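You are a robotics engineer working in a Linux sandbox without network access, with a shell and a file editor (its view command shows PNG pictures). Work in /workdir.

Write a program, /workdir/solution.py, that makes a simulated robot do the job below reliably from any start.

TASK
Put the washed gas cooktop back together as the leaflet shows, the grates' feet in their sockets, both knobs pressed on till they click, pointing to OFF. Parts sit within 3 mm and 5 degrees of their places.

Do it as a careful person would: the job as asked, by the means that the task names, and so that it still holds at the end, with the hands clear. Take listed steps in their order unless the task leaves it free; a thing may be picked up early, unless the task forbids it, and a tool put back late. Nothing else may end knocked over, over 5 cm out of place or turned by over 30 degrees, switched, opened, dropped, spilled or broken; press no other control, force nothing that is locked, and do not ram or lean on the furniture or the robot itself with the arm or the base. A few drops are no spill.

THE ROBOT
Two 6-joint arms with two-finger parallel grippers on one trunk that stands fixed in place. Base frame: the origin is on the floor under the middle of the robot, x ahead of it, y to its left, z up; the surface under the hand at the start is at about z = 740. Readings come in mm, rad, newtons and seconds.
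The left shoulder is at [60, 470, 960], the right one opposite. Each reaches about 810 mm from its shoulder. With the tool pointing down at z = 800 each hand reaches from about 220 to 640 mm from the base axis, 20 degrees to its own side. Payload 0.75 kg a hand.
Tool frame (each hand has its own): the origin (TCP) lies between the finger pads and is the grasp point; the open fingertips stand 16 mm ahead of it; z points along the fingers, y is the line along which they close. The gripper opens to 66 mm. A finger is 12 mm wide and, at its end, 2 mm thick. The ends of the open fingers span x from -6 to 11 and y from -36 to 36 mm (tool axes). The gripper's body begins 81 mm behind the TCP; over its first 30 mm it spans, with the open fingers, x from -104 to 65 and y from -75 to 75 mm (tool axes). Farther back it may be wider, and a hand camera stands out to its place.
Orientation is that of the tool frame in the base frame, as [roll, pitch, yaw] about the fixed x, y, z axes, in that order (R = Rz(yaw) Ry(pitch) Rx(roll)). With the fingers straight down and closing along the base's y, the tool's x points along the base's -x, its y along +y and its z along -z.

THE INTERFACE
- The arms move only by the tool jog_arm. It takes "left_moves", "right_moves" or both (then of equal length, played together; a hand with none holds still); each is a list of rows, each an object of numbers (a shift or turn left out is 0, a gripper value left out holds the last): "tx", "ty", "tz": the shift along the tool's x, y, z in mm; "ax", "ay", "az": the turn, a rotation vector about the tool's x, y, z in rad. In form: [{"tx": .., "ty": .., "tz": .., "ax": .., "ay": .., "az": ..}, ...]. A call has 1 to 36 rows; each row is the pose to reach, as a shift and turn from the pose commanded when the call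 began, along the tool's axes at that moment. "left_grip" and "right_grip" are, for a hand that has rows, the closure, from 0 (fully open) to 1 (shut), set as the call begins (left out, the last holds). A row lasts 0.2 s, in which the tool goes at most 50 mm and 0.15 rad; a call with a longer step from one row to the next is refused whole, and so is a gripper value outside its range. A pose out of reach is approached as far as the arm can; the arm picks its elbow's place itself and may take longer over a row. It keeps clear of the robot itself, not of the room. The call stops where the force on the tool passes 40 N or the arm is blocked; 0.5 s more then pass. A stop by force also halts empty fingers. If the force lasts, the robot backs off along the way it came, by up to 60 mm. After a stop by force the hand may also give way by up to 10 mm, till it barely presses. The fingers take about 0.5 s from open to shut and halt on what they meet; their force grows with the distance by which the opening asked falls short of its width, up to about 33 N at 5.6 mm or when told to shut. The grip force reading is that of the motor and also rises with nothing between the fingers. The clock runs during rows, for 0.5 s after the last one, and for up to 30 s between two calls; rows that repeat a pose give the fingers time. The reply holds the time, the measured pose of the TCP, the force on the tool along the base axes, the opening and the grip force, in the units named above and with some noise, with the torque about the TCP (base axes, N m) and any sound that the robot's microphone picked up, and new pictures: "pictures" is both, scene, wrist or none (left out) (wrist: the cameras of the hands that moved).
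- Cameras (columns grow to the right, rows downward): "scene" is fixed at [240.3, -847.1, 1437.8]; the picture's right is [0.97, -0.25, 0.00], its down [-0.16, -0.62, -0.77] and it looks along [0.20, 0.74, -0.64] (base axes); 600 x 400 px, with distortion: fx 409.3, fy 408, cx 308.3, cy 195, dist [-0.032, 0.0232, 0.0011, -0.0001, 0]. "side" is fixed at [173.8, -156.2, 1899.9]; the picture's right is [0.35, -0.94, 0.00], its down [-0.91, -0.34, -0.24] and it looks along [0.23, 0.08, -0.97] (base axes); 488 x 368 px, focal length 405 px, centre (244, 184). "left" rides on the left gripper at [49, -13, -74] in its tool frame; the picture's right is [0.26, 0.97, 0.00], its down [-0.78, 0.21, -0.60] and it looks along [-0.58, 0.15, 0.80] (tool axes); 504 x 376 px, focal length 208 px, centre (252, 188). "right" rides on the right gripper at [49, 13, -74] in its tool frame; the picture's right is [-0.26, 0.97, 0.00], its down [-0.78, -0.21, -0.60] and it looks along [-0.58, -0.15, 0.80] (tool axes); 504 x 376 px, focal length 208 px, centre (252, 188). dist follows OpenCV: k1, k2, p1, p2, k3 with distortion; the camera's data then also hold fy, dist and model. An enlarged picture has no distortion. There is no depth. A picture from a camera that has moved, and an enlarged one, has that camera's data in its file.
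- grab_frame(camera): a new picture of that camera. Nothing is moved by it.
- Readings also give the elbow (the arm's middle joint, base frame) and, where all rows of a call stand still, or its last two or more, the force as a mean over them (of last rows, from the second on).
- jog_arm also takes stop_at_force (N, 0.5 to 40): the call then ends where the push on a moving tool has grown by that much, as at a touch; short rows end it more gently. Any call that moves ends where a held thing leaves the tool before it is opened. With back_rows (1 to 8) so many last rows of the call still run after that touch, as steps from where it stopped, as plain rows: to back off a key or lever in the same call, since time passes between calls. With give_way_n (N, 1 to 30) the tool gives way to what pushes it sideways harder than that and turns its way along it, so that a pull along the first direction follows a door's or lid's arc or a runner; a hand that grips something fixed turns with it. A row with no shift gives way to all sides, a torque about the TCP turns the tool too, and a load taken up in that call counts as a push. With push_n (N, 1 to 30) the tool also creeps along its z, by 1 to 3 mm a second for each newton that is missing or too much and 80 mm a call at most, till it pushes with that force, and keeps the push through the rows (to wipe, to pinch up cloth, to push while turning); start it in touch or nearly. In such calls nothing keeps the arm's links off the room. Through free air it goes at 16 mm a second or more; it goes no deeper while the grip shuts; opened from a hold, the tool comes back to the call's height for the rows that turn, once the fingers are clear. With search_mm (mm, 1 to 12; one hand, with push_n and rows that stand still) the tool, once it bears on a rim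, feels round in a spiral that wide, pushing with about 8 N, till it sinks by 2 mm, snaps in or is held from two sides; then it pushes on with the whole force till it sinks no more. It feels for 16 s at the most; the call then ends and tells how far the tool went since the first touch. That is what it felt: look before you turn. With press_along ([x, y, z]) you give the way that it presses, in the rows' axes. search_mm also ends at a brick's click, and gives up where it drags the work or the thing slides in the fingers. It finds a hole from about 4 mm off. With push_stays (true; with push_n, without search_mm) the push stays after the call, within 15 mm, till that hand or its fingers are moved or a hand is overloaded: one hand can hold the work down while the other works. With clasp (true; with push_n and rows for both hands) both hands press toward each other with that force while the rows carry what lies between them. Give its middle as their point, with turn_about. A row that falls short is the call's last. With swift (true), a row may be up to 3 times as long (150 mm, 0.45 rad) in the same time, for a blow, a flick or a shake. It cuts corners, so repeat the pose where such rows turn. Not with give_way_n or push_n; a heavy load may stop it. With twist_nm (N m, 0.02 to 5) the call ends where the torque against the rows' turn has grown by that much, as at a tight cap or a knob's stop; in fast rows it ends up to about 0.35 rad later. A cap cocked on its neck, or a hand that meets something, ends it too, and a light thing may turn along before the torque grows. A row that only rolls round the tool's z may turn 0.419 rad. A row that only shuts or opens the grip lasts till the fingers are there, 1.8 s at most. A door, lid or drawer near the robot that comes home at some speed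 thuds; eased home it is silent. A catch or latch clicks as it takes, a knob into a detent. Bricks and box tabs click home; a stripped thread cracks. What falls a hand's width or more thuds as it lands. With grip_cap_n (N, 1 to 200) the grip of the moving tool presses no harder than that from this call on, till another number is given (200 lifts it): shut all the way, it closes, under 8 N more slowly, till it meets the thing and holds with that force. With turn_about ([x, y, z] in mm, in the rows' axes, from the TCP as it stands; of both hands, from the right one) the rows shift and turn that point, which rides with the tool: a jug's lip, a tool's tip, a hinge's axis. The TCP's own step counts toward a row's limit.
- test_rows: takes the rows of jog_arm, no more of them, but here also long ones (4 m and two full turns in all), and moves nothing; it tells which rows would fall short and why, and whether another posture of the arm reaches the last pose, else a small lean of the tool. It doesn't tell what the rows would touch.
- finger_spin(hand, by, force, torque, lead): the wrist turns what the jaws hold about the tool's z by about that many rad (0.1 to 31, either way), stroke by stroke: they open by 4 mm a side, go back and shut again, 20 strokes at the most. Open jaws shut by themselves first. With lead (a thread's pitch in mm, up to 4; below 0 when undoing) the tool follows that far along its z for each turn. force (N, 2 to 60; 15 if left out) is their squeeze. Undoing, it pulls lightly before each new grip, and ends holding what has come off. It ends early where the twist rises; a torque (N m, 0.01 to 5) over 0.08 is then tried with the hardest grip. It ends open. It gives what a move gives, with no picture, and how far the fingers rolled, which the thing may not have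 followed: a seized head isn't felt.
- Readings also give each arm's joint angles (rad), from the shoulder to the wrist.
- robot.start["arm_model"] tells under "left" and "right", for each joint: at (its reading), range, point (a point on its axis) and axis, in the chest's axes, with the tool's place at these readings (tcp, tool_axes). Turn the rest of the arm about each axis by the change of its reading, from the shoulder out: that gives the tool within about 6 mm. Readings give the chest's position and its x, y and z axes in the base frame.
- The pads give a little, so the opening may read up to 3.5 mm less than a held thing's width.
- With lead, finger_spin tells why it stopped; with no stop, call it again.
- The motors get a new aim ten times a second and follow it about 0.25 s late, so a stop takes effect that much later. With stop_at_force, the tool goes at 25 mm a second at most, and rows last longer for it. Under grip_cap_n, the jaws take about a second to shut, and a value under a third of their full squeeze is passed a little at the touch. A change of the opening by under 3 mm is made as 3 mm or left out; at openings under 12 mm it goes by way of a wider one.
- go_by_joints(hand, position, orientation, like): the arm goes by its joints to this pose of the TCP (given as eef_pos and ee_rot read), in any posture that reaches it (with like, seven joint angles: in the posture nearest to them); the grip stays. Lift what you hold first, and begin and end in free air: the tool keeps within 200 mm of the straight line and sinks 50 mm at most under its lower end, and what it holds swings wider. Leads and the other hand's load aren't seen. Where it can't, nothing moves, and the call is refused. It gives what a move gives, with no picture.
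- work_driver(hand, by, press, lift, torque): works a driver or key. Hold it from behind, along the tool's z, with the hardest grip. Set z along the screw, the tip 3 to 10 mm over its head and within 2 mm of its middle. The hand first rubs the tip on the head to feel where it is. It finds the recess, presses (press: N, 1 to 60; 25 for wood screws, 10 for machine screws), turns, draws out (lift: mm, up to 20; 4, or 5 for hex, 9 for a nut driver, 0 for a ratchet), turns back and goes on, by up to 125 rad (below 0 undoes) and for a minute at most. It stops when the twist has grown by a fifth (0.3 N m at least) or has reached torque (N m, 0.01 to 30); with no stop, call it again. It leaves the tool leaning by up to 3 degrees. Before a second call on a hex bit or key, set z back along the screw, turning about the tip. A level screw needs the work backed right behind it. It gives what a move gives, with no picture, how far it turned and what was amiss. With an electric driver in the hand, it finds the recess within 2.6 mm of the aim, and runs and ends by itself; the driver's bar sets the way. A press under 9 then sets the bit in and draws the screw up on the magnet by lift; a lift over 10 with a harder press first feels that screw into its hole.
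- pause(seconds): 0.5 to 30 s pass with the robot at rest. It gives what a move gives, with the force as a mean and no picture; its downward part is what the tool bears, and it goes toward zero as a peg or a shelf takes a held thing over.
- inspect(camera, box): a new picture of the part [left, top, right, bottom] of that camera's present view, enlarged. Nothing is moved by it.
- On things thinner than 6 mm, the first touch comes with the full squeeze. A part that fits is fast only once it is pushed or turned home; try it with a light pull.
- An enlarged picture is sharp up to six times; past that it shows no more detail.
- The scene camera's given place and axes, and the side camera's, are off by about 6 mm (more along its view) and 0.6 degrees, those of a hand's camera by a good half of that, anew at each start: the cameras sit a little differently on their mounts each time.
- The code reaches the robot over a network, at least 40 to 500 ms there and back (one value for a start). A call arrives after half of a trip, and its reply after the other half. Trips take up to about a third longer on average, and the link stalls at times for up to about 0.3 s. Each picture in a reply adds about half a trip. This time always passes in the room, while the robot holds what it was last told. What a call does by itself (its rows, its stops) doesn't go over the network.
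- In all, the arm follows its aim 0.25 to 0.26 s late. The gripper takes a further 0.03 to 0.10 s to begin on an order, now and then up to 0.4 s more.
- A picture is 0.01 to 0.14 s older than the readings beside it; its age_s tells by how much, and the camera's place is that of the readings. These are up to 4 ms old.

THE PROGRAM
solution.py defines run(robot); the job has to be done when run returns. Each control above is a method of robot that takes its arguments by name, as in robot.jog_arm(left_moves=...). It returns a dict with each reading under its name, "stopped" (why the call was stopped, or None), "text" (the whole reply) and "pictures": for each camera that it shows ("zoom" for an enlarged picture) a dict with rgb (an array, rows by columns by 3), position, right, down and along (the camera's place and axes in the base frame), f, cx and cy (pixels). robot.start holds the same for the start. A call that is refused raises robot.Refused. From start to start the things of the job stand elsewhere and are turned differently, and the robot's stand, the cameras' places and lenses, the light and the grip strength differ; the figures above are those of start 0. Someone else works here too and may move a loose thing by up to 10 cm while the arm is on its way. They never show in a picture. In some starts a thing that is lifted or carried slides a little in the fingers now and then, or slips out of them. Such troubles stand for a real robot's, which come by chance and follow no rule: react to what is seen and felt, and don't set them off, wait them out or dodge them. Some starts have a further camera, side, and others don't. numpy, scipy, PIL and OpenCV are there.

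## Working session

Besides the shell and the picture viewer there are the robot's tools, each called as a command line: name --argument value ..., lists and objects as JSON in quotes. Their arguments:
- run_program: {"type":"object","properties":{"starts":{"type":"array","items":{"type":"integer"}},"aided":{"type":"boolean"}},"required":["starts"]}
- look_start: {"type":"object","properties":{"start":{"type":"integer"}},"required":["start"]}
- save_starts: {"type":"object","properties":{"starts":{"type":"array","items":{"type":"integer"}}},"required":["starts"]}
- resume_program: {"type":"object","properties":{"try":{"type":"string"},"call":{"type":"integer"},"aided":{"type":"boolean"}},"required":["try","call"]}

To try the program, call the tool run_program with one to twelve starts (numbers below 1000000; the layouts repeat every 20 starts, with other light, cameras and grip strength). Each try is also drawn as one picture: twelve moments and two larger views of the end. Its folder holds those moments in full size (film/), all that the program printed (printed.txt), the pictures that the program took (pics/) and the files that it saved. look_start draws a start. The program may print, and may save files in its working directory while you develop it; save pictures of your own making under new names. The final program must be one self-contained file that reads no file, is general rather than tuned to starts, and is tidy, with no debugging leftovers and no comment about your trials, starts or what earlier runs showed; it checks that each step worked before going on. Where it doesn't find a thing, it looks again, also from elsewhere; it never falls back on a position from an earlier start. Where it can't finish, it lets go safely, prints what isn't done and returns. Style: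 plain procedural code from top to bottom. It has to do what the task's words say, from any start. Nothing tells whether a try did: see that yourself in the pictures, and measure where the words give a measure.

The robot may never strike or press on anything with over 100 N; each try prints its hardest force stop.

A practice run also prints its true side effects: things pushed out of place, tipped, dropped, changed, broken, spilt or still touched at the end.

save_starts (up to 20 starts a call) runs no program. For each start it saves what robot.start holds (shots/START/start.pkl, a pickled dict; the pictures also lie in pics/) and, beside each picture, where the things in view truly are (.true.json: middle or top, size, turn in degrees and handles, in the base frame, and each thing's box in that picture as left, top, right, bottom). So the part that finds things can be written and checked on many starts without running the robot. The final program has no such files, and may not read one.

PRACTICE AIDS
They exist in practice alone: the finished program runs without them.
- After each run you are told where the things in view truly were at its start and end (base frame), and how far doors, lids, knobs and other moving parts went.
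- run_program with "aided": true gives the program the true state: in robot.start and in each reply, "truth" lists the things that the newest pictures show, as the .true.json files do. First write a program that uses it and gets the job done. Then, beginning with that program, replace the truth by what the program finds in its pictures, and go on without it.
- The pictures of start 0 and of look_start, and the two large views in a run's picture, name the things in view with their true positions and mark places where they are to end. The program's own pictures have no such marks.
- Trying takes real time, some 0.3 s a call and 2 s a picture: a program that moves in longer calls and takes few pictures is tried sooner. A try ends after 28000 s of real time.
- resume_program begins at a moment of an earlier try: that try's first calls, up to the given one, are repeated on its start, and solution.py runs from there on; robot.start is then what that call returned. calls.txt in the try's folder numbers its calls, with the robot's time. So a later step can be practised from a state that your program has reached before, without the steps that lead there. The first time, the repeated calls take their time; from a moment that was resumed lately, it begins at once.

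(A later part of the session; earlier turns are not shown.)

```bash
cd /workdir
cat > dev/c1.py <<'E'
"""Puts the washed two-burner gas cooktop back together, in the leaflet's order.

Both arms first calibrate themselves on the cooktop with their hand cameras. Each
part is then found, gripped, measured in the fingers, steered onto its place and
checked there. Lengths are in mm, angles in rad, poses are 4 x 4 matrices.
"""
import cv2
import numpy as np
from numpy.linalg import inv, norm
from scipy.ndimage import map_coordinates
from scipy.optimize import least_squares
from scipy.spatial.transform import Rotation

# ---------------------------------------------------------------- poses


def frame(rot=np.eye(3), at=(0, 0, 0)):
    pose = np.eye(4)
    pose[:3, :3], pose[:3, 3] = rot, at
    return pose


def shift(x=0, y=0, z=0):
    return frame(at=(x, y, z))


def turn(x=0, y=0, z=0):
    return frame(Rotation.from_rotvec([x, y, z]).as_matrix())


def to_pose(step):
    return frame(Rotation.from_rotvec(step[3:]).as_matrix(), step[:3])


def to_step(pose):
    return np.r_[pose[:3, 3], Rotation.from_matrix(pose[:3, :3]).as_rotvec()]


def gap(a, b):
    """The shift and the turn, along the base axes, that lead from pose b to pose a."""
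    return np.r_[a[:3, 3] - b[:3, 3], Rotation.from_matrix(a[:3, :3] @ b[:3, :3].T).as_rotvec()]


def moved(pose, points):
    return np.asarray(points, float) @ pose[:3, :3].T + pose[:3, 3]


def heading_of(pose):
    return np.arctan2(pose[1, 0], pose[0, 0])


def lean_of(pose):
    return np.arccos(np.clip(pose[2, 2], -1, 1))


def tool_at(at, heading, lean):
    """The tool pointing down, leaning forward along the heading, its camera behind."""
    return shift(*at) @ turn(z=heading) @ turn(y=np.pi - lean)


def wrap(angle, period=2 * np.pi):
    return (angle + period / 2) % period - period / 2


E
cat > dev/c3.py <<'E'
# ---------------------------------------------------------------- arms

JOINTS = [0, 1, 3, 4, 5, 6]
SHOULDER, ELBOW, WRIST = 1, 2, 4
ROW_KEYS = ("tx", "ty", "tz", "ax", "ay", "az")
OPEN = 66.0


class Trouble(Exception):
    """A step did not work."""


def new_arm(robot, name):
    model = robot.start["arm_model"][name]
    side = 1 if name == "left" else -1
    chest = np.array([0, 0, robot.start["chest position"][2]])
    axes = np.array(model["axis"])[JOINTS]
    lens = np.array([[0.256 * side, 0.9667, 0], [-0.7759, 0.2055 * side, -0.5964],
                     [-0.5765, 0.1527 * side, 0.8027]])
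    mount = frame(Rotation.from_matrix(lens.T).as_matrix(), (48.7, -12.9 * side, -73.7))
    arm = dict(
        robot=robot, name=name, side=side, zero=np.array(model["at"])[JOINTS],
        range=np.array(model["range"])[JOINTS], points=np.array(model["point"])[JOINTS] + chest,
        axes=axes / norm(axes, axis=1)[:, None],
        tool=frame(Rotation.from_matrix(np.transpose(model["tool_axes"])).as_matrix(), model["tcp"] + chest),
        told_mount=mount, mount=mount, offset=np.zeros(6), held=None,
        lag={1: np.array([-3, 3, 0, -2, -3, -3]) / 1e3, -1: np.array([3, 30, 9, 2, 4, 3]) / 1e3})
    read(arm, robot.start)
    arm["aim"] = arm["q"].copy()
    return arm


def forward(arm, q):
    """The tool's pose and the Jacobian at these joint angles."""
    pose, axes, points = np.eye(4), [], []
    rots = Rotation.from_rotvec(arm["axes"] * (q - arm["zero"])[:, None]).as_matrix()
    for rot, point, axis in zip(rots, arm["points"], arm["axes"]):
        axes.append(pose[:3, :3] @ axis)
        points.append(pose[:3, :3] @ point + pose[:3, 3])
        pose = pose @ frame(rot, point - rot @ point)
    pose = pose @ arm["tool"]
    return pose, np.vstack([np.cross(axes, pose[:3, 3] - points).T, np.transpose(axes)])


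def nearest_joints(arm, pose, q):
    """The joint angles near q that give this pose."""
    q, scale = q.copy(), np.array([1, 1, 1, 200, 200, 200])
    for _ in range(25):
        now, jac = forward(arm, q)
        jac = jac * scale[:, None]
        step = np.linalg.solve(jac.T @ jac + 4 * np.eye(6), jac.T @ (gap(pose, now) * scale))
        q += step / max(1, abs(step).max() / 0.3)
        if abs(step).max() < 2e-5:
            break
    return q


def read(arm, reply):
    name = arm["name"]
    if name + "_eef_pos" in reply:
        told = frame(Rotation.from_euler("xyz", reply[name + "_ee_rot"]).as_matrix(), reply[name + "_eef_pos"])
        arm["q"] = nearest_joints(arm, told, np.array(reply[name + "_joint angles"])[JOINTS])
        arm["opening"] = reply[name + "_opening"]
        arm["force"] = np.array(reply.get(name + "_mean force", reply[name + "_wrist_force"]))
    return reply


def tool_pose(arm):
    """Where the tool truly is, by the calibration."""
    return forward(arm, arm["q"] + arm["offset"])[0]


def send(arm, aims, grip=None, **options):
    """Plays these joint aims, one a row, and returns the last reply."""
    name = arm["name"]
    if grip is not None:
        options[name + "_grip"] = float(grip)
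    for first in range(0, len(aims), 36):
        part = aims[first:first + 36]
        back = inv(forward(arm, arm["aim"])[0])
        rows = [dict(zip(ROW_KEYS, to_step(back @ forward(arm, q)[0]).tolist())) for q in part]
        reply = read(arm, arm["robot"].jog_arm(**{name + "_moves": rows}, **options))
        arm["aim"] = (arm["q"] if reply["stopped"] else part[-1]).copy()
        if reply["stopped"]:
            break
    return reply


def steps_between(arm, first, last, pace):
    """Joint aims from first to last, at most pace mm a row."""
    probes = [forward(arm, first + (last - first) * k / 4)[0] for k in range(5)]
    steps = np.array([gap(a, b) for a, b in zip(probes, probes[1:])])
    rows = 4 * max(norm(steps[:, :3], axis=1).max() / pace, norm(steps[:, 3:], axis=1).max() / 0.12)
    return list(np.linspace(first, last, int(np.ceil(rows + 1e-6)) + 1)[1:])


def drive(arm, path, pace=25, learn=True, **options):
    """Goes through these true joint angles, leading each joint by what its friction costs."""
    aims, q, aim = [], arm["q"], arm["aim"]
    way = np.zeros(6)
    for goal in path:
        goal = goal - arm["offset"]
        now = np.sign(goal - q) * (abs(goal - q) > 4e-4)
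        lag = np.where(now > 0, arm["lag"][1], arm["lag"][-1])
        new = np.where(now == 0, aim, goal - lag)
        aims += steps_between(arm, aim, new, pace)
        q, aim, way = np.where(now == 0, q, goal), new, np.where(now == 0, way, now)
    reply = send(arm, aims, **options)
    if learn and not reply["stopped"]:
        for sign in (1, -1):
            arm["lag"][sign] = np.where(way == sign, arm["q"] - arm["aim"], arm["lag"][sign])
    return reply


def glide(arm, goal, pace=20, **options):
    """Takes the tool to a pose along a straight line."""
    start, q, path = tool_pose(arm), arm["q"] + arm["offset"], []
    way = gap(goal, start)
    count = int(max(norm(way[:3]) / pace, norm(way[3:]) / 0.1)) + 1
    for k in range(1, count + 1):
        step = way * k / count
        q = nearest_joints(arm, frame(turn(*step[3:])[:3, :3] @ start[:3, :3], start[:3, 3] + step[:3]), q)
        path.append(q)
    return drive(arm, path, pace=max(25, pace * 1.3), **options)


def settle(arm, goal, point=(0, 0, 0), within=0.6, height=1.5, tries=10):
    """Works a point of the tool onto its place in the goal pose. Returns what is left."""
    anchor, scale = shift(*point), np.array([1, 1, within / height, 70, 70, 70])
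    for attempt in range(tries + 1):
        q = arm["q"] + arm["offset"]
        now, jac = forward(arm, q)
        error = gap(goal @ anchor, now @ anchor)
        if attempt == tries or (norm(error[:2]) < within and abs(error[2]) < height and norm(error[3:]) < 0.012):
            return error
        jac[:3] += np.cross(jac[3:].T, now[:3, :3] @ point).T
        jac *= scale[:, None]
        damping = np.array([60.0, 60, 40, 15, 15, 10])
        step = np.linalg.solve(jac.T @ jac + np.diag(damping ** 2), jac.T @ (error * scale))
        if -0.004 < step[SHOULDER] < 0:
            damping[SHOULDER] = 1e5
            step = np.linalg.solve(jac.T @ jac + np.diag(damping ** 2), jac.T @ (error * scale))
        drive(arm, [q + step])


def set_grip(arm, opening, rows=4, **options):
    return send(arm, [arm["aim"]] * rows, grip=1 - opening / OPEN, **options)


E
cat > dev/e5.py <<'E'
np.set_printoptions(precision=2,suppress=True,linewidth=200)
def run(robot):
    arms=[new_arm(robot,h) for h in('left','right')]
    rng=np.random.default_rng(0)
    for a in arms: glide(a,tool_at((300,a['side']*480,1100),0,0))
    a=arms[0]
    n=[0];d0=globals()['drive']
    def d(*x,**k):
        n[0]+=1;return d0(*x,**k)
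    globals()['drive']=d
    for p,psi,th in (([560,110,890],-36,20),([600,0,890],-41,39),([350,300,830],-30,10),([330,50,830],-60,35)):
        for k in range(5):
            G=tool_at(np.array(p)+rng.normal(size=3)*3,np.radians(psi),np.radians(th))
            glide(a,shift(z=50)@G)
            glide(a,shift(z=12)@G);e0=gap(shift(z=12)@G,tool_pose(a))[:3]
            n[0]=0;e=settle(a,shift(z=12)@G);n1=n[0]
            G=shift(*rng.normal(size=2)*1.5)@G
            glide(a,G,pace=6);e1=gap(G,tool_pose(a))[:3]
            n[0]=0;e2=settle(a,G)
            print(p,e0,n1,e[:3],'|',e1,n[0],e2[:3],np.degrees(norm(e2[3:])).round(2))
        print(a['q'],a['lag'][1]*1e3,a['lag'][-1]*1e3)
        glide(a,shift(z=80)@G)
E
cat dev/c1.py dev/c3.py dev/e5.py > solution.py
```

```text
(no output)
```

run_program --starts '[0]' --aided true

```text
start 0: the program ran to its end; ended at 314 s after 271 calls; force stops 1, the hardest at 47 N; side effects: none; picture: runs/008_start0/film.png
truly, at the start (base frame, mm): gas cooktop middle [512.0, -2.0, 782.0], turned -89.0 degrees; drip bowl middle [353.0, 293.0, 750.0], turned 105.0 degrees; large burner head middle [318.0, -143.0, 753.0], turned 168.0 degrees; large burner cap middle [293.0, 59.0, 747.0], turned 57.0 degrees; pan grate middle [652.0, 339.0, 768.0], turned 66.0 degrees; drip bowl middle [374.0, -361.0, 750.0], turned -105.0 degrees; small burner head middle [328.0, 161.0, 753.0], turned -77.0 degrees; small burner cap middle [249.0, -58.0, 747.0], turned 134.0 degrees; pan grate middle [615.0, -345.0, 768.0], turned 165.0 degrees; burner knob middle [520.0, 501.0, 753.0], turned 80.0 degrees; burner knob middle [420.0, -483.0, 753.0], turned 20.0 degrees
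truly, at the end (base frame, mm): gas cooktop middle [512.0, -2.0, 782.0], turned -89.0 degrees; drip bowl middle [363.0, 286.0, 750.0], turned 104.0 degrees; large burner head middle [318.0, -143.0, 753.0], turned 168.0 degrees; large burner cap middle [331.0, -28.0, 747.0], turned 58.0 degrees; pan grate middle [652.0, 339.0, 768.0], turned 66.0 degrees; drip bowl middle [374.0, -361.0, 750.0], turned -105.0 degrees; small burner head middle [328.0, 161.0, 753.0], turned -77.0 degrees; small burner cap middle [249.0, -58.0, 747.0], turned 134.0 degrees; pan grate middle [615.0, -345.0, 768.0], turned 165.0 degrees; burner knob middle [520.0, 501.0, 753.0], turned 80.0 degrees; burner knob middle [420.0, -483.0, 753.0], turned 20.0 degrees
8
[560, 110, 890] [-1.02  0.91 -5.96] 2 [-0.02 -0.09  0.24] | [-0.47 -0.29 -1.66] 4 [ 0.03  0.01 -0.66] 0.67
[560, 110, 890] [-0.27  0.32 -1.68] 3 [ 0.13  0.02 -0.88] | [-0.8   0.86 -5.58] 2 [-0.4   0.16  0.72] 0.09
[560, 110, 890] [ 0.7  -2.33  0.65] 10 [-0.2   0.67 -1.05] | [-1.18  0.13 -2.15] 3 [0.02 0.23 1.05] 0.45
[560, 110, 890] [ 0.91  1.3  -2.9 ] 10 [-0.99  0.3  -1.6 ] | [-1.16  0.45 -2.2 ] 10 [-0.26 -0.35  0.7 ] 0.22
[ 0.61  0.77  1.01  0.    1.02 -0.01] [-3.46 -8.25 -2.02  7.03  3.93 -1.91] [ 2.34 30.64  0.47  5.45  0.6   0.45]
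[600, 0, 890] [-0.22 -1.23  6.03] 10 [ 3.08 -3.73  1.63] | [ -4.5    3.4  -17.27] 10 [ 0.4  -1.3   3.13] 1.31
[600, 0, 890] [ -1.63   2.47 -10.98] 3 [-0.43  0.37  0.72] | [-0.12 -0.91  2.62] 4 [-0.42 -0.21 -0.48] 0.51
[600, 0, 890] [-0.63 -0.36 -0.89] 10 [ 1.17 -0.96 11.41] | [-0.66  0.38 -1.79] 10 [0.84 0.48 1.21] 0.23
[600, 0, 890] [-3.78 -1.26 -9.26] 7 [-0.18  0.54 -0.06] | [-0.11 -0.16 -3.86] 4 [-0.11  0.24  1.04] 0.44
[600, 0, 890] [-0.44  1.57 -0.42] 10 [ 0.66 -0.23  2.68] | [ 0.86  1.65 -8.42] 10 [-0.34  0.35 -2.42] 0.21
[ 0.71  1.03  0.57  0.    0.86 -0.01] [  1.33   0.09 -11.17   0.06   8.99  -1.33] [ 0.99 28.67  1.78 -0.65  9.26 -1.17]
[350, 300, 830] [ 32.97 -20.92  65.99] 6 [-0.33 -0.12  0.99] | [ 1.56 -0.16  2.19] 3 [-0.54  0.14  0.59] 0.47
[350, 300, 830] [-0.21  0.79 -1.71] 1 [-0.01  0.59  0.79] | [-0.29 -0.5  -0.21] 0 [-0.29 -0.5  -0.21] 0.09
[350, 300, 830] [ 0.39  3.49 -1.58] 3 [ 0.09 -0.21  1.02] | [-0.05 -0.32 -0.78] 0 [-0.05 -0.32 -0.78] 0.22
[350, 300, 830] [ 0.62 -0.15 -0.34] 6 [ 0.12 -0.15  0.76] | [-0.03 -0.55  0.26] 0 [-0.03 -0.55  0.26] 0.43
[350, 300, 830] [-2.14  3.45 -3.39] 3 [-0.34 -0.05  0.91] | [-0.17 -1.32  0.31] 4 [-0.07  0.58 -0.09] 0.28
[ 0.52  0.12  2.28  0.01  0.57 -0.01] [-3.27 -8.94 -8.72  3.43  4.64  0.72] [-1.93 21.87  1.13  4.29  6.2  -1.81]
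[330, 50, 830] [-0.36  0.92 -1.49] 1 [0.54 0.02 0.61] | [-1.19  0.42 -1.69] 6 [ 0.41 -0.18  1.21] 0.29
[330, 50, 830] [-1.63 -1.6  -2.53] 2 [ 0.37 -0.3   0.77] | [-0.37  0.68  1.67] 2 [ 0.43 -0.02  0.67] 0.59
[330, 50, 830] [-2.01  0.84 -1.52] 10 [-0.71  0.84 -0.92] | [ 1.26 -0.72 -0.92] 4 [-0.04  0.28  0.88] 0.3
[330, 50, 830] [ 1.64 -1.48  0.8 ] 5 [-0.36  0.32  1.4 ] | [-1.67  1.4  -0.6 ] 1 [-0.47  0.1   1.3 ] 0.36
[330, 50, 830] [ 0.19 -0.02  0.44] 3 [-0.21 -0.02  0.84] | [-0.52  0.08 -1.46] 3 [0.48 0.08 1.04] 0.28
[ 0.99  0.43  1.95  0.22  0.16 -0.27] [ -3.15  -4.27  -4.48 -36.83   3.19  29.95] [  1.17  32.19   8.65 -14.44   1.58  13.29]
```

```bash
cd /workdir; head -12 runs/008_start0/printed.txt
```

```text
[560, 110, 890] [-1.32  2.4   0.72] 10 [-1.42  0.4  -0.98] | [ 2.33  1.4  -0.98] 10 [-1.77  0.1  -0.88] 0.28
[560, 110, 890] [-1.02  0.91 -5.96] 2 [-0.02 -0.09  0.24] | [-0.47 -0.29 -1.66] 4 [ 0.03  0.01 -0.66] 0.67
[560, 110, 890] [-0.27  0.32 -1.68] 3 [ 0.13  0.02 -0.88] | [-0.8   0.86 -5.58] 2 [-0.4   0.16  0.72] 0.09
[560, 110, 890] [ 0.7  -2.33  0.65] 10 [-0.2   0.67 -1.05] | [-1.18  0.13 -2.15] 3 [0.02 0.23 1.05] 0.45
[560, 110, 890] [ 0.91  1.3  -2.9 ] 10 [-0.99  0.3  -1.6 ] | [-1.16  0.45 -2.2 ] 10 [-0.26 -0.35  0.7 ] 0.22
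[ 0.61  0.77  1.01  0.    1.02 -0.01] [-3.46 -8.25 -2.02  7.03  3.93 -1.91] [ 2.34 30.64  0.47  5.45  0.6   0.45]
[600, 0, 890] [-0.22 -1.23  6.03] 10 [ 3.08 -3.73  1.63] | [ -4.5    3.4  -17.27] 10 [ 0.4  -1.3   3.13] 1.31
[600, 0, 890] [ -1.63   2.47 -10.98] 3 [-0.43  0.37  0.72] | [-0.12 -0.91  2.62] 4 [-0.42 -0.21 -0.48] 0.51
[600, 0, 890] [-0.63 -0.36 -0.89] 10 [ 1.17 -0.96 11.41] | [-0.66  0.38 -1.79] 10 [0.84 0.48 1.21] 0.23
[600, 0, 890] [-3.78 -1.26 -9.26] 7 [-0.18  0.54 -0.06] | [-0.11 -0.16 -3.86] 4 [-0.11  0.24  1.04] 0.44
[600, 0, 890] [-0.44  1.57 -0.42] 10 [ 0.66 -0.23  2.68] | [ 0.86  1.65 -8.42] 10 [-0.34  0.35 -2.42] 0.21
[ 0.71  1.03  0.57  0.    0.86 -0.01] [  1.33   0.09 -11.17   0.06   8.99  -1.33] [ 0.99 28.67  1.78 -0.65  9.26 -1.17]
```

```bash
cd /workdir; ls; ls dev; cat dev/c1.py; cat dev/c3.py
```

```text
dev
pics
runs
shots
solution.py
start0
view
F.pkl
T3.pkl
T3b.pkl
ba.py
c1.py
c3.py
cook.py
e1.py
e2.py
e3.py
e4.py
e5.py
fing.py
mlib.py
ov.py
t1.py
t2.py
t3.py
t4.py
t5.py
t6.py
t7.py
t8.py
t9.py
tile.py
util.py
vis0.py
"""Puts the washed two-burner gas cooktop back together, in the leaflet's order.

Both arms first calibrate themselves on the cooktop with their hand cameras. Each
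part is then found, gripped, measured in the fingers, steered onto its place and
checked there. Lengths are in mm, angles in rad, poses are 4 x 4 matrices.
"""
import cv2
import numpy as np
from numpy.linalg import inv, norm
from scipy.ndimage import map_coordinates
from scipy.optimize import least_squares
from scipy.spatial.transform import Rotation

# ---------------------------------------------------------------- poses


def frame(rot=np.eye(3), at=(0, 0, 0)):
    pose = np.eye(4)
    pose[:3, :3], pose[:3, 3] = rot, at
    return pose


def shift(x=0, y=0, z=0):
    return frame(at=(x, y, z))


def turn(x=0, y=0, z=0):
    return frame(Rotation.from_rotvec([x, y, z]).as_matrix())


def to_pose(step):
    return frame(Rotation.from_rotvec(step[3:]).as_matrix(), step[:3])


def to_step(pose):
    return np.r_[pose[:3, 3], Rotation.from_matrix(pose[:3, :3]).as_rotvec()]


def gap(a, b):
    """The shift and the turn, along the base axes, that lead from pose b to pose a."""
    return np.r_[a[:3, 3] - b[:3, 3], Rotation.from_matrix(a[:3, :3] @ b[:3, :3].T).as_rotvec()]


def moved(pose, points):
    return np.asarray(points, float) @ pose[:3, :3].T + pose[:3, 3]


def heading_of(pose):
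    return np.arctan2(pose[1, 0], pose[0, 0])


def lean_of(pose):
    return np.arccos(np.clip(pose[2, 2], -1, 1))


def tool_at(at, heading, lean):
    """The tool pointing down, leaning forward along the heading, its camera behind."""
    return shift(*at) @ turn(z=heading) @ turn(y=np.pi - lean)


def wrap(angle, period=2 * np.pi):
    return (angle + period / 2) % period - period / 2


# ---------------------------------------------------------------- arms

JOINTS = [0, 1, 3, 4, 5, 6]
SHOULDER, ELBOW, WRIST = 1, 2, 4
ROW_KEYS = ("tx", "ty", "tz", "ax", "ay", "az")
OPEN = 66.0


class Trouble(Exception):
    """A step did not work."""


def new_arm(robot, name):
    model = robot.start["arm_model"][name]
    side = 1 if name == "left" else -1
    chest = np.array([0, 0, robot.start["chest position"][2]])
    axes = np.array(model["axis"])[JOINTS]
    lens = np.array([[0.256 * side, 0.9667, 0], [-0.7759, 0.2055 * side, -0.5964],
                     [-0.5765, 0.1527 * side, 0.8027]])
    mount = frame(Rotation.from_matrix(lens.T).as_matrix(), (48.7, -12.9 * side, -73.7))
    arm = dict(
        robot=robot, name=name, side=side, zero=np.array(model["at"])[JOINTS],
        range=np.array(model["range"])[JOINTS], points=np.array(model["point"])[JOINTS] + chest,
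        axes=axes / norm(axes, axis=1)[:, None],
        tool=frame(Rotation.from_matrix(np.transpose(model["tool_axes"])).as_matrix(), model["tcp"] + chest),
        told_mount=mount, mount=mount, offset=np.zeros(6), held=None,
        lag={1: np.array([-3, 3, 0, -2, -3, -3]) / 1e3, -1: np.array([3, 30, 9, 2, 4, 3]) / 1e3})
    read(arm, robot.start)
    arm["aim"] = arm["q"].copy()
    return arm


def forward(arm, q):
    """The tool's pose and the Jacobian at these joint angles."""
    pose, axes, points = np.eye(4), [], []
    rots = Rotation.from_rotvec(arm["axes"] * (q - arm["zero"])[:, None]).as_matrix()
    for rot, point, axis in zip(rots, arm["points"], arm["axes"]):
        axes.append(pose[:3, :3] @ axis)
        points.append(pose[:3, :3] @ point + pose[:3, 3])
        pose = pose @ frame(rot, point - rot @ point)
    pose = pose @ arm["tool"]
    return pose, np.vstack([np.cross(axes, pose[:3, 3] - points).T, np.transpose(axes)])


def nearest_joints(arm, pose, q):
    """The joint angles near q that give this pose."""
    q, scale = q.copy(), np.array([1, 1, 1, 200, 200, 200])
    for _ in range(25):
        now, jac = forward(arm, q)
        jac = jac * scale[:, None]
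        step = np.linalg.solve(jac.T @ jac + 4 * np.eye(6), jac.T @ (gap(pose, now) * scale))
        q += step / max(1, abs(step).max() / 0.3)
        if abs(step).max() < 2e-5:
            break
    return q


def read(arm, reply):
    name = arm["name"]
    if name + "_eef_pos" in reply:
        told = frame(Rotation.from_euler("xyz", reply[name + "_ee_rot"]).as_matrix(), reply[name + "_eef_pos"])
        arm["q"] = nearest_joints(arm, told, np.array(reply[name + "_joint angles"])[JOINTS])
        arm["opening"] = reply[name + "_opening"]
        arm["force"] = np.array(reply.get(name + "_mean force", reply[name + "_wrist_force"]))
    return reply


def tool_pose(arm):
    """Where the tool truly is, by the calibration."""
    return forward(arm, arm["q"] + arm["offset"])[0]


def send(arm, aims, grip=None, **options):
    """Plays these joint aims, one a row, and returns the last reply."""
    name = arm["name"]
    if grip is not None:
        options[name + "_grip"] = float(grip)
    for first in range(0, len(aims), 36):
        part = aims[first:first + 36]
        back = inv(forward(arm, arm["aim"])[0])
        rows = [dict(zip(ROW_KEYS, to_step(back @ forward(arm, q)[0]).tolist())) for q in part]
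        reply = read(arm, arm["robot"].jog_arm(**{name + "_moves": rows}, **options))
        arm["aim"] = (arm["q"] if reply["stopped"] else part[-1]).copy()
        if reply["stopped"]:
            break
    return reply


def steps_between(arm, first, last, pace):
    """Joint aims from first to last, at most pace mm a row."""
    probes = [forward(arm, first + (last - first) * k / 4)[0] for k in range(5)]
    steps = np.array([gap(a, b) for a, b in zip(probes, probes[1:])])
    rows = 4 * max(norm(steps[:, :3], axis=1).max() / pace, norm(steps[:, 3:], axis=1).max() / 0.12)
    return list(np.linspace(first, last, int(np.ceil(rows + 1e-6)) + 1)[1:])


def drive(arm, path, pace=25, learn=True, **options):
    """Goes through these true joint angles, leading each joint by what its friction costs."""
    aims, q, aim = [], arm["q"], arm["aim"]
    way = np.zeros(6)
    for goal in path:
        goal = goal - arm["offset"]
        now = np.sign(goal - q) * (abs(goal - q) > 4e-4)
        lag = np.where(now > 0, arm["lag"][1], arm["lag"][-1])
        new = np.where(now == 0, aim, goal - lag)
        aims += steps_between(arm, aim, new, pace)
        q, aim, way = np.where(now == 0, q, goal), new, np.where(now == 0, way, now)
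    reply = send(arm, aims, **options)
    if learn and not reply["stopped"]:
        for sign in (1, -1):
            arm["lag"][sign] = np.where(way == sign, arm["q"] - arm["aim"], arm["lag"][sign])
    return reply


def glide(arm, goal, pace=20, **options):
    """Takes the tool to a pose along a straight line."""
    start, q, path = tool_pose(arm), arm["q"] + arm["offset"], []
    way = gap(goal, start)
    count = int(max(norm(way[:3]) / pace, norm(way[3:]) / 0.1)) + 1
    for k in range(1, count + 1):
        step = way * k / count
        q = nearest_joints(arm, frame(turn(*step[3:])[:3, :3] @ start[:3, :3], start[:3, 3] + step[:3]), q)
        path.append(q)
    return drive(arm, path, pace=max(25, pace * 1.3), **options)


def settle(arm, goal, point=(0, 0, 0), within=0.6, height=1.5, tries=10):
    """Works a point of the tool onto its place in the goal pose. Returns what is left."""
    anchor, scale = shift(*point), np.array([1, 1, within / height, 70, 70, 70])
    for attempt in range(tries + 1):
        q = arm["q"] + arm["offset"]
        now, jac = forward(arm, q)
        error = gap(goal @ anchor, now @ anchor)
        if attempt == tries or (norm(error[:2]) < within and abs(error[2]) < height and norm(error[3:]) < 0.012):
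            return error
        jac[:3] += np.cross(jac[3:].T, now[:3, :3] @ point).T
        jac *= scale[:, None]
        damping = np.array([60.0, 60, 40, 15, 15, 10])
        step = np.linalg.solve(jac.T @ jac + np.diag(damping ** 2), jac.T @ (error * scale))
        if -0.004 < step[SHOULDER] < 0:
            damping[SHOULDER] = 1e5
            step = np.linalg.solve(jac.T @ jac + np.diag(damping ** 2), jac.T @ (error * scale))
        drive(arm, [q + step])


def set_grip(arm, opening, rows=4, **options):
    return send(arm, [arm["aim"]] * rows, grip=1 - opening / OPEN, **options)
```

```bash
cd /workdir; cat dev/vis0.py; cat dev/cook.py; cat dev/fing.py; cat dev/t9.py; cat dev/e5.py
```

```text
import numpy as np, cv2, pickle
from scipy.spatial.transform import Rotation as Rot
from scipy.ndimage import map_coordinates
np.set_printoptions(precision=2,suppress=True,linewidth=200)
def frame(R=np.eye(3),p=(0,0,0)):
    T=np.eye(4);T[:3,:3]=R;T[:3,3]=p;return T
def rz(a): return Rot.from_rotvec([0,0,a]).as_matrix()
def app(T,P): return np.asarray(P)@T[:3,:3].T+T[:3,3]
inv=np.linalg.inv
def twist(x): return frame(Rot.from_rotvec(x[3:]).as_matrix(),x[:3])
def untwist(T): return np.r_[T[:3,3],Rot.from_matrix(T[:3,:3]).as_rotvec()]
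def camT(c): return frame(Rot.from_matrix(np.c_[c['right'],c['down'],c['along']]).as_matrix(),c['position'])
def pix(c,P): return P[...,:2]/P[...,2:]*c['f']+[c['cx'],c['cy']]
def lathe(prof,x=0,y=0,n=72):
    a=np.arange(n)*2*np.pi/n
    return np.vstack([np.c_[x+r*np.cos(a),y+r*np.sin(a),np.full(n,z)] for r,z in prof])
def box(lo,hi,r=0):
    if r==0: return np.array([[x,y,z] for x in(lo[0],hi[0]) for y in(lo[1],hi[1]) for z in(lo[2],hi[2])],float)
    d=np.array([[np.cos(a)*np.cos(e),np.sin(a)*np.cos(e),np.sin(e)] for a in np.radians(np.arange(7.5,360,15)) for e in np.radians(np.arange(-82.5,90,15))])
    return np.where(d>0,np.array(hi)-r,np.array(lo)+r)+r*d
CH={'dark':np.array([1,1,1.])/3,'blue':np.array([0,0,1.]),'white':-np.array([0,0,1.]),'red':np.array([-.4,1,0.]),'steel':np.array([1.,0,-1]),'wood':np.array([-1.,0,1]),'light':-np.array([1,1,1.])/3}
def hull(c,P):
    if P[:,2].min()<8:
        return None
    uv=pix(c,P)
    return uv,cv2.convexHull(uv.astype(np.float32),returnPoints=False,clockwise=False).ravel()
def inside(poly,q,m):
    e=np.roll(poly,-1,0)-poly;l=np.linalg.norm(e,axis=1);k=l>1e-3
    n=np.c_[e[:,1],-e[:,0]][k]/l[k,None]
    return ((q@n.T-(poly[k]*n).sum(1)).max(1)<m)
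def samples(c,T,model,mask=None,gap=5):
    H=[];out=[]
    Pc=[app(T,m['pts']) for m in model]
    for P in Pc: H.append(hull(c,P))
    h,w=c['rgb'].shape[:2]
    for k,(m,hh) in enumerate(zip(model,H)):
        if hh is None or not m.get('ch'): continue
        uv,i=hh;j=np.roll(i,-1);e=uv[j]-uv[i];l=np.linalg.norm(e,axis=1);cl=np.r_[0,np.cumsum(l)]
        s=np.arange(0,cl[-1],min(gap*m.get('gap',1),cl[-1]/12));a=np.searchsorted(cl,s,'right')-1;t=(s-cl[a])/l[a]
        q=uv[i[a]]+t[:,None]*e[a];n=np.c_[e[a,1],-e[a,0]]/l[a,None]
        zi,zj=Pc[k][i[a],2],Pc[k][j[a],2];t=t*zi/(t*zi+(1-t)*zj);z=zi+(zj-zi)*t
        ok=(q[:,0]>4)&(q[:,0]<w-4)&(q[:,1]>4)&(q[:,1]<h-4)
        P=m['pts'][i[a]]*(1-t[:,None])+m['pts'][j[a]]*t[:,None]
        if 'keep' in m: ok&=m['keep'](P,inv(T)[:3,3])
        if not ok.any(): continue
        for k2,h2 in enumerate(H):
            if k2!=k and h2 is not None and model[k2].get('solid',True):
                if m.get('part') is not None and m.get('part')==model[k2].get('part') and not m.get('merge'): continue
                front=(z>Pc[k2][:,2].mean())|(model[k2].get('ch')==m['ch'])
                ok&=~(inside(h2[0][h2[1]],q,2.5)&front)
        if mask is not None and ok.any():
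            ok&=~mask(c,q)
        for x in np.flatnonzero(ok): out.append((k,i[a[x]],j[a[x]],t[x],*q[x],*n[x],*P[x]))
    return np.array(out).reshape(-1,11)
def chan(c,name):
    if ('ch',name) not in c:
        c['ch',name]=cv2.GaussianBlur(c['rgb'].astype(np.float32)@CH[name].astype(np.float32),(0,0),0.8)
    return c['ch',name]
def measure(c,model,s,reach):
    d=np.arange(-reach-1,reach+1.01,0.5)
    q=s[:,None,4:6]+d[None,:,None]*s[:,None,6:8]-0.5
    tg=np.c_[-s[:,7],s[:,6]][:,None]
    prof=np.zeros(q.shape[:2])
    names=np.array([model[int(k)]['ch'] for k in s[:,0]])
    for nm in set(names):
        k=names==nm
        for o in(-1,0,1):
            qq=q[k]+o*tg[k]
            prof[k]+=map_coordinates(chan(c,nm),[qq[...,1],qq[...,0]],order=1,mode='nearest')/3
    g=prof[:,2:]-prof[:,:-2];d=d[1:-1]
    a=np.argmax((g*(1-0.4*(d/reach)**2))[:,1:-1],1)+1;r=np.arange(len(s))
    for _ in range(2):
        a=np.clip(a+(g[r,a+1]>g[r,a])-1*(g[r,a-1]>g[r,a]),1,len(d)-2)
    g0,gm,gp=g[r,a],g[r,a-1],g[r,a+1]
    off=d[a]+0.5*np.clip(0.5*(gm-gp)/np.minimum(gm-2*g0+gp,-1e-6),-1,1)
    return off,np.where((g0>=gm)&(g0>=gp),g0,0)
def shift_search(c,T,model,mask,R=35,rolls=(0,)):
    best=(-1,None)
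    for roll in rolls:
        T1=frame(rz(roll))@T
        s=samples(c,T1,model,mask)
        sc=np.zeros((2*R+1,2*R+1))
        G={}
        for x in s:
            nm=model[int(x[0])]['ch']
            if nm not in G:
                im=cv2.GaussianBlur(chan(c,nm),(0,0),1.5)
                gx,gy=cv2.Sobel(im,cv2.CV_32F,1,0)/8,cv2.Sobel(im,cv2.CV_32F,0,1)/8
                m=np.hypot(gx,gy)+6
                G[nm]=np.pad(gx/m,R),np.pad(gy/m,R)
            u,v=int(x[4]),int(x[5])
            sc+=np.maximum(0,G[nm][0][v:v+2*R+1,u:u+2*R+1]*x[6]+G[nm][1][v:v+2*R+1,u:u+2*R+1]*x[7])**2
        v,u=np.unravel_index(sc.argmax(),sc.shape)
        if sc.max()/len(s)>best[0]:
            m=(s[:,4:6].mean(0)-[c['cx'],c['cy']])/c['f'];a=np.r_[m,1];b=np.r_[m+np.array([u-R,v-R])/c['f'],1]
            a/=np.linalg.norm(a);b/=np.linalg.norm(b)
            best=(sc.max()/len(s),frame(Rot.from_rotvec(np.cross(a,b)).as_matrix())@T1)
    return best[1]
def fit(pics,T,model,mask=None,reaches=(12,8,5,3,3),sig=(10,0.05),thr=3):
    T0=T.copy()
    for reach in reaches:
        obs=[]
        for c in pics:
            s=samples(c,T,model,mask)
            if len(s)==0: continue
            off,g=measure(c,model,s,reach)
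            k=g>thr
            obs.append((c,s[k],s[k,4:6]+off[k,None]*s[k,6:8],len(s)))
        for it in range(4):
            Js=[];rs=[]
            for c,s,q,_ in obs:
                P=app(T,s[:,8:11]);n=s[:,6:8]
                rs.append(((q-pix(c,P))*n).sum(1))
                g=np.c_[n,-(n*P[:,:2]).sum(1)/P[:,2]]*c['f']/P[:,2:]
                Js.append(np.c_[g,np.cross(P,g)])
            J=np.vstack(Js);r=np.concatenate(rs)
            w=1/(1+(r/max(0.5,reach/(3+it)))**2)**2
            W=np.diag(np.repeat(1/np.array(sig)**2,3))
            T=twist(np.linalg.solve(J.T@(J*w[:,None])+W,J.T@(w*r)-W@untwist(T@inv(T0))))@T
    return T,obs,(np.abs(r)<1).sum()/sum(o[3] for o in obs),np.median(np.abs(r))
def draw(c,T,model,mask=None,k=1):
    im=cv2.resize(c['rgb'],None,fx=k,fy=k,interpolation=cv2.INTER_CUBIC)
    for x in samples(c,T,model,mask): cv2.circle(im,(int((x[4]*k-.5)*16),int((x[5]*k-.5)*16)),12,(0,255,0),-1,cv2.LINE_AA,4)
    return im
def tile(ims,n,name):
    H=max(i.shape[0] for i in ims); W=max(i.shape[1] for i in ims)
    g=np.zeros(((len(ims)+n-1)//n*H,n*W,3),np.uint8)
    for k,i in enumerate(ims): g[k//n*H:k//n*H+i.shape[0],k%n*W:k%n*W+i.shape[1]]=i
    cv2.imwrite(name,g[:,:,::-1])
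from vis0 import *
def cookmodel():
    M=[]
    for s in(-1,1):
        for a in(-1,1):
            for b in(-1,1):
                M.append(dict(pts=lathe([(9.35,0),(9.35,6.4),(9.05,6.7)],s*100+a*77,30+b*77,36),ch='dark'))
        M.append(dict(pts=lathe([(19,0),(19,20),(17,22)],s*100,30),ch='dark'))
        M.append(dict(pts=lathe([(9,0),(9,2)],s*100,-97,36),ch='dark',solid=False))
        M.append(dict(pts=lathe([(3,0),(3,20),(1.5,22)],s*100,-97,24)))
    M.append(dict(pts=box((-200,-125,-60),(200,125,0),5),ch='white',solid=False,gap=3,keep=lambda P,e:P[:,2]>-8))
    return M
from vis0 import *
def mount(h):
    s=1 if h=='left' else -1
    return frame(Rot.from_matrix(np.array([[.256*s,.9667,0],[-.7759,.2055*s,-.5964],[-.5765,.1527*s,.8027]]).T).as_matrix(),(48.7,-12.9*s,-73.7))
FG=dict(xa=8.7,xb=-1.2,za=16.4,zb=16.3,t0=1.77,xn=21.5,tn=26,xf=-20,tf=10,yn=2,yf=7,y0=0)
def fmodel(G,op):
    g=type('g',(),G);M=[]
    for s in(-1,1):
        P=np.array([[g.xa,g.y0,g.za],[g.xb,g.y0,g.zb],[g.xa,g.y0+g.t0,g.za],[g.xb,g.y0+g.t0,g.zb],[g.xn,g.yn,-45],[g.xn,g.tn,-45],[g.xf,g.yf,-55],[g.xf,g.tf,-55]])
        M.append(dict(pts=(P+[0,op/2,0])*[1,s,1],ch='dark',keep=lambda P,e:P[:,2]>np.where(P[:,0]>3,-25,-45)))
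        B=lathe([(12,0),(12,22)])[:,[0,2,1]]+[21,op/2,-58]
        M.append(dict(pts=np.vstack([B,box((-5,op/2,-75),(28,op/2+22,-60))])*[1,s,1]))
    return M
import sys; sys.path.insert(0,'dev')
from fing import *
from cook import *
from mlib import fk,ik,diff,JI,setarm
from scipy.optimize import least_squares
G,FT=pickle.load(open('dev/F.pkl','rb'));M=cookmodel()
for s,h,TF in FT:
    L=pickle.load(open(f'runs/007_start{s}/log.pkl','rb'));setarm(dict(arm_model=L[0]['model']))
    t=[t for t in L[0]['truth'] if t['name']=='gas cooktop'][0]
    C0=frame(rz(np.radians(t['yaw'])),t['centre'][:2]+[802])@frame(p=(0,-12,0))
    FM=fmodel(G,65.9)
    def mask(c,q):
        o=np.zeros(len(q),bool)
        for m in FM:
            uv=pix(c,np.maximum(app(TF,m['pts']),[-1e9,-1e9,3]));o|=inside(cv2.convexHull(uv.astype(np.float32))[:,0],q,6)
        return o
    D=[]
    for l in L[1:]:
        if l['tag']=='pose' and l['hand']==h:
            c=l['pics'][0];T=inv(camT(c))@C0
            T=shift_search(c,T,M,mask,rolls=(-.08,-.04,0,.04,.08))
            T=fit([c],T,M,mask)[0]
            T,_,sc,md=fit(l['pics'],T,M,mask,reaches=(4,3))
            if sc>.7: D.append((ik(h,camT(c)@inv(mount(h)),l['q'][JI]),T))
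            else: print('low',sc)
    for mode in (0,1):
      def res(x):
        C=frame(p=(x[12],x[13],0))@C0@frame(rz(x[14]))
        out=[diff(C@inv(T),fk(h,q+x[:6])[0]@(inv(TF) if mode else mount(h))@twist(x[6:12]))*[1,1,1,300,300,300]/.4 for q,T in D]
        return np.r_[np.ravel(out),x[:6]/0.03,x[6:9]/(.3 if mode else 3),x[9:12]/.005,x[12:14]/.5,x[14]/.005]
      r=least_squares(res,np.zeros(15),x_scale=np.r_[[.01]*6,1,1,1,.01,.01,.01,1,1,.01])
      print(s,h,np.degrees(r.x[:6]),r.x[6:9],np.degrees(r.x[9:12]),'rms',(np.sqrt((r.fun[:6*len(D)].reshape(-1,6)**2).mean(0))*.4))
np.set_printoptions(precision=2,suppress=True,linewidth=200)
def run(robot):
    arms=[new_arm(robot,h) for h in('left','right')]
    rng=np.random.default_rng(0)
    for a in arms: glide(a,tool_at((300,a['side']*480,1100),0,0))
    a=arms[0]
    n=[0];d0=globals()['drive']
    def d(*x,**k):
        n[0]+=1;return d0(*x,**k)
    globals()['drive']=d
    for p,psi,th in (([560,110,890],-36,20),([600,0,890],-41,39),([350,300,830],-30,10),([330,50,830],-60,35)):
        for k in range(5):
            G=tool_at(np.array(p)+rng.normal(size=3)*3,np.radians(psi),np.radians(th))
            glide(a,shift(z=50)@G)
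            glide(a,shift(z=12)@G);e0=gap(shift(z=12)@G,tool_pose(a))[:3]
            n[0]=0;e=settle(a,shift(z=12)@G);n1=n[0]
            G=shift(*rng.normal(size=2)*1.5)@G
            glide(a,G,pace=6);e1=gap(G,tool_pose(a))[:3]
            n[0]=0;e2=settle(a,G)
            print(p,e0,n1,e[:3],'|',e1,n[0],e2[:3],np.degrees(norm(e2[3:])).round(2))
        print(a['q'],a['lag'][1]*1e3,a['lag'][-1]*1e3)
        glide(a,shift(z=80)@G)
```

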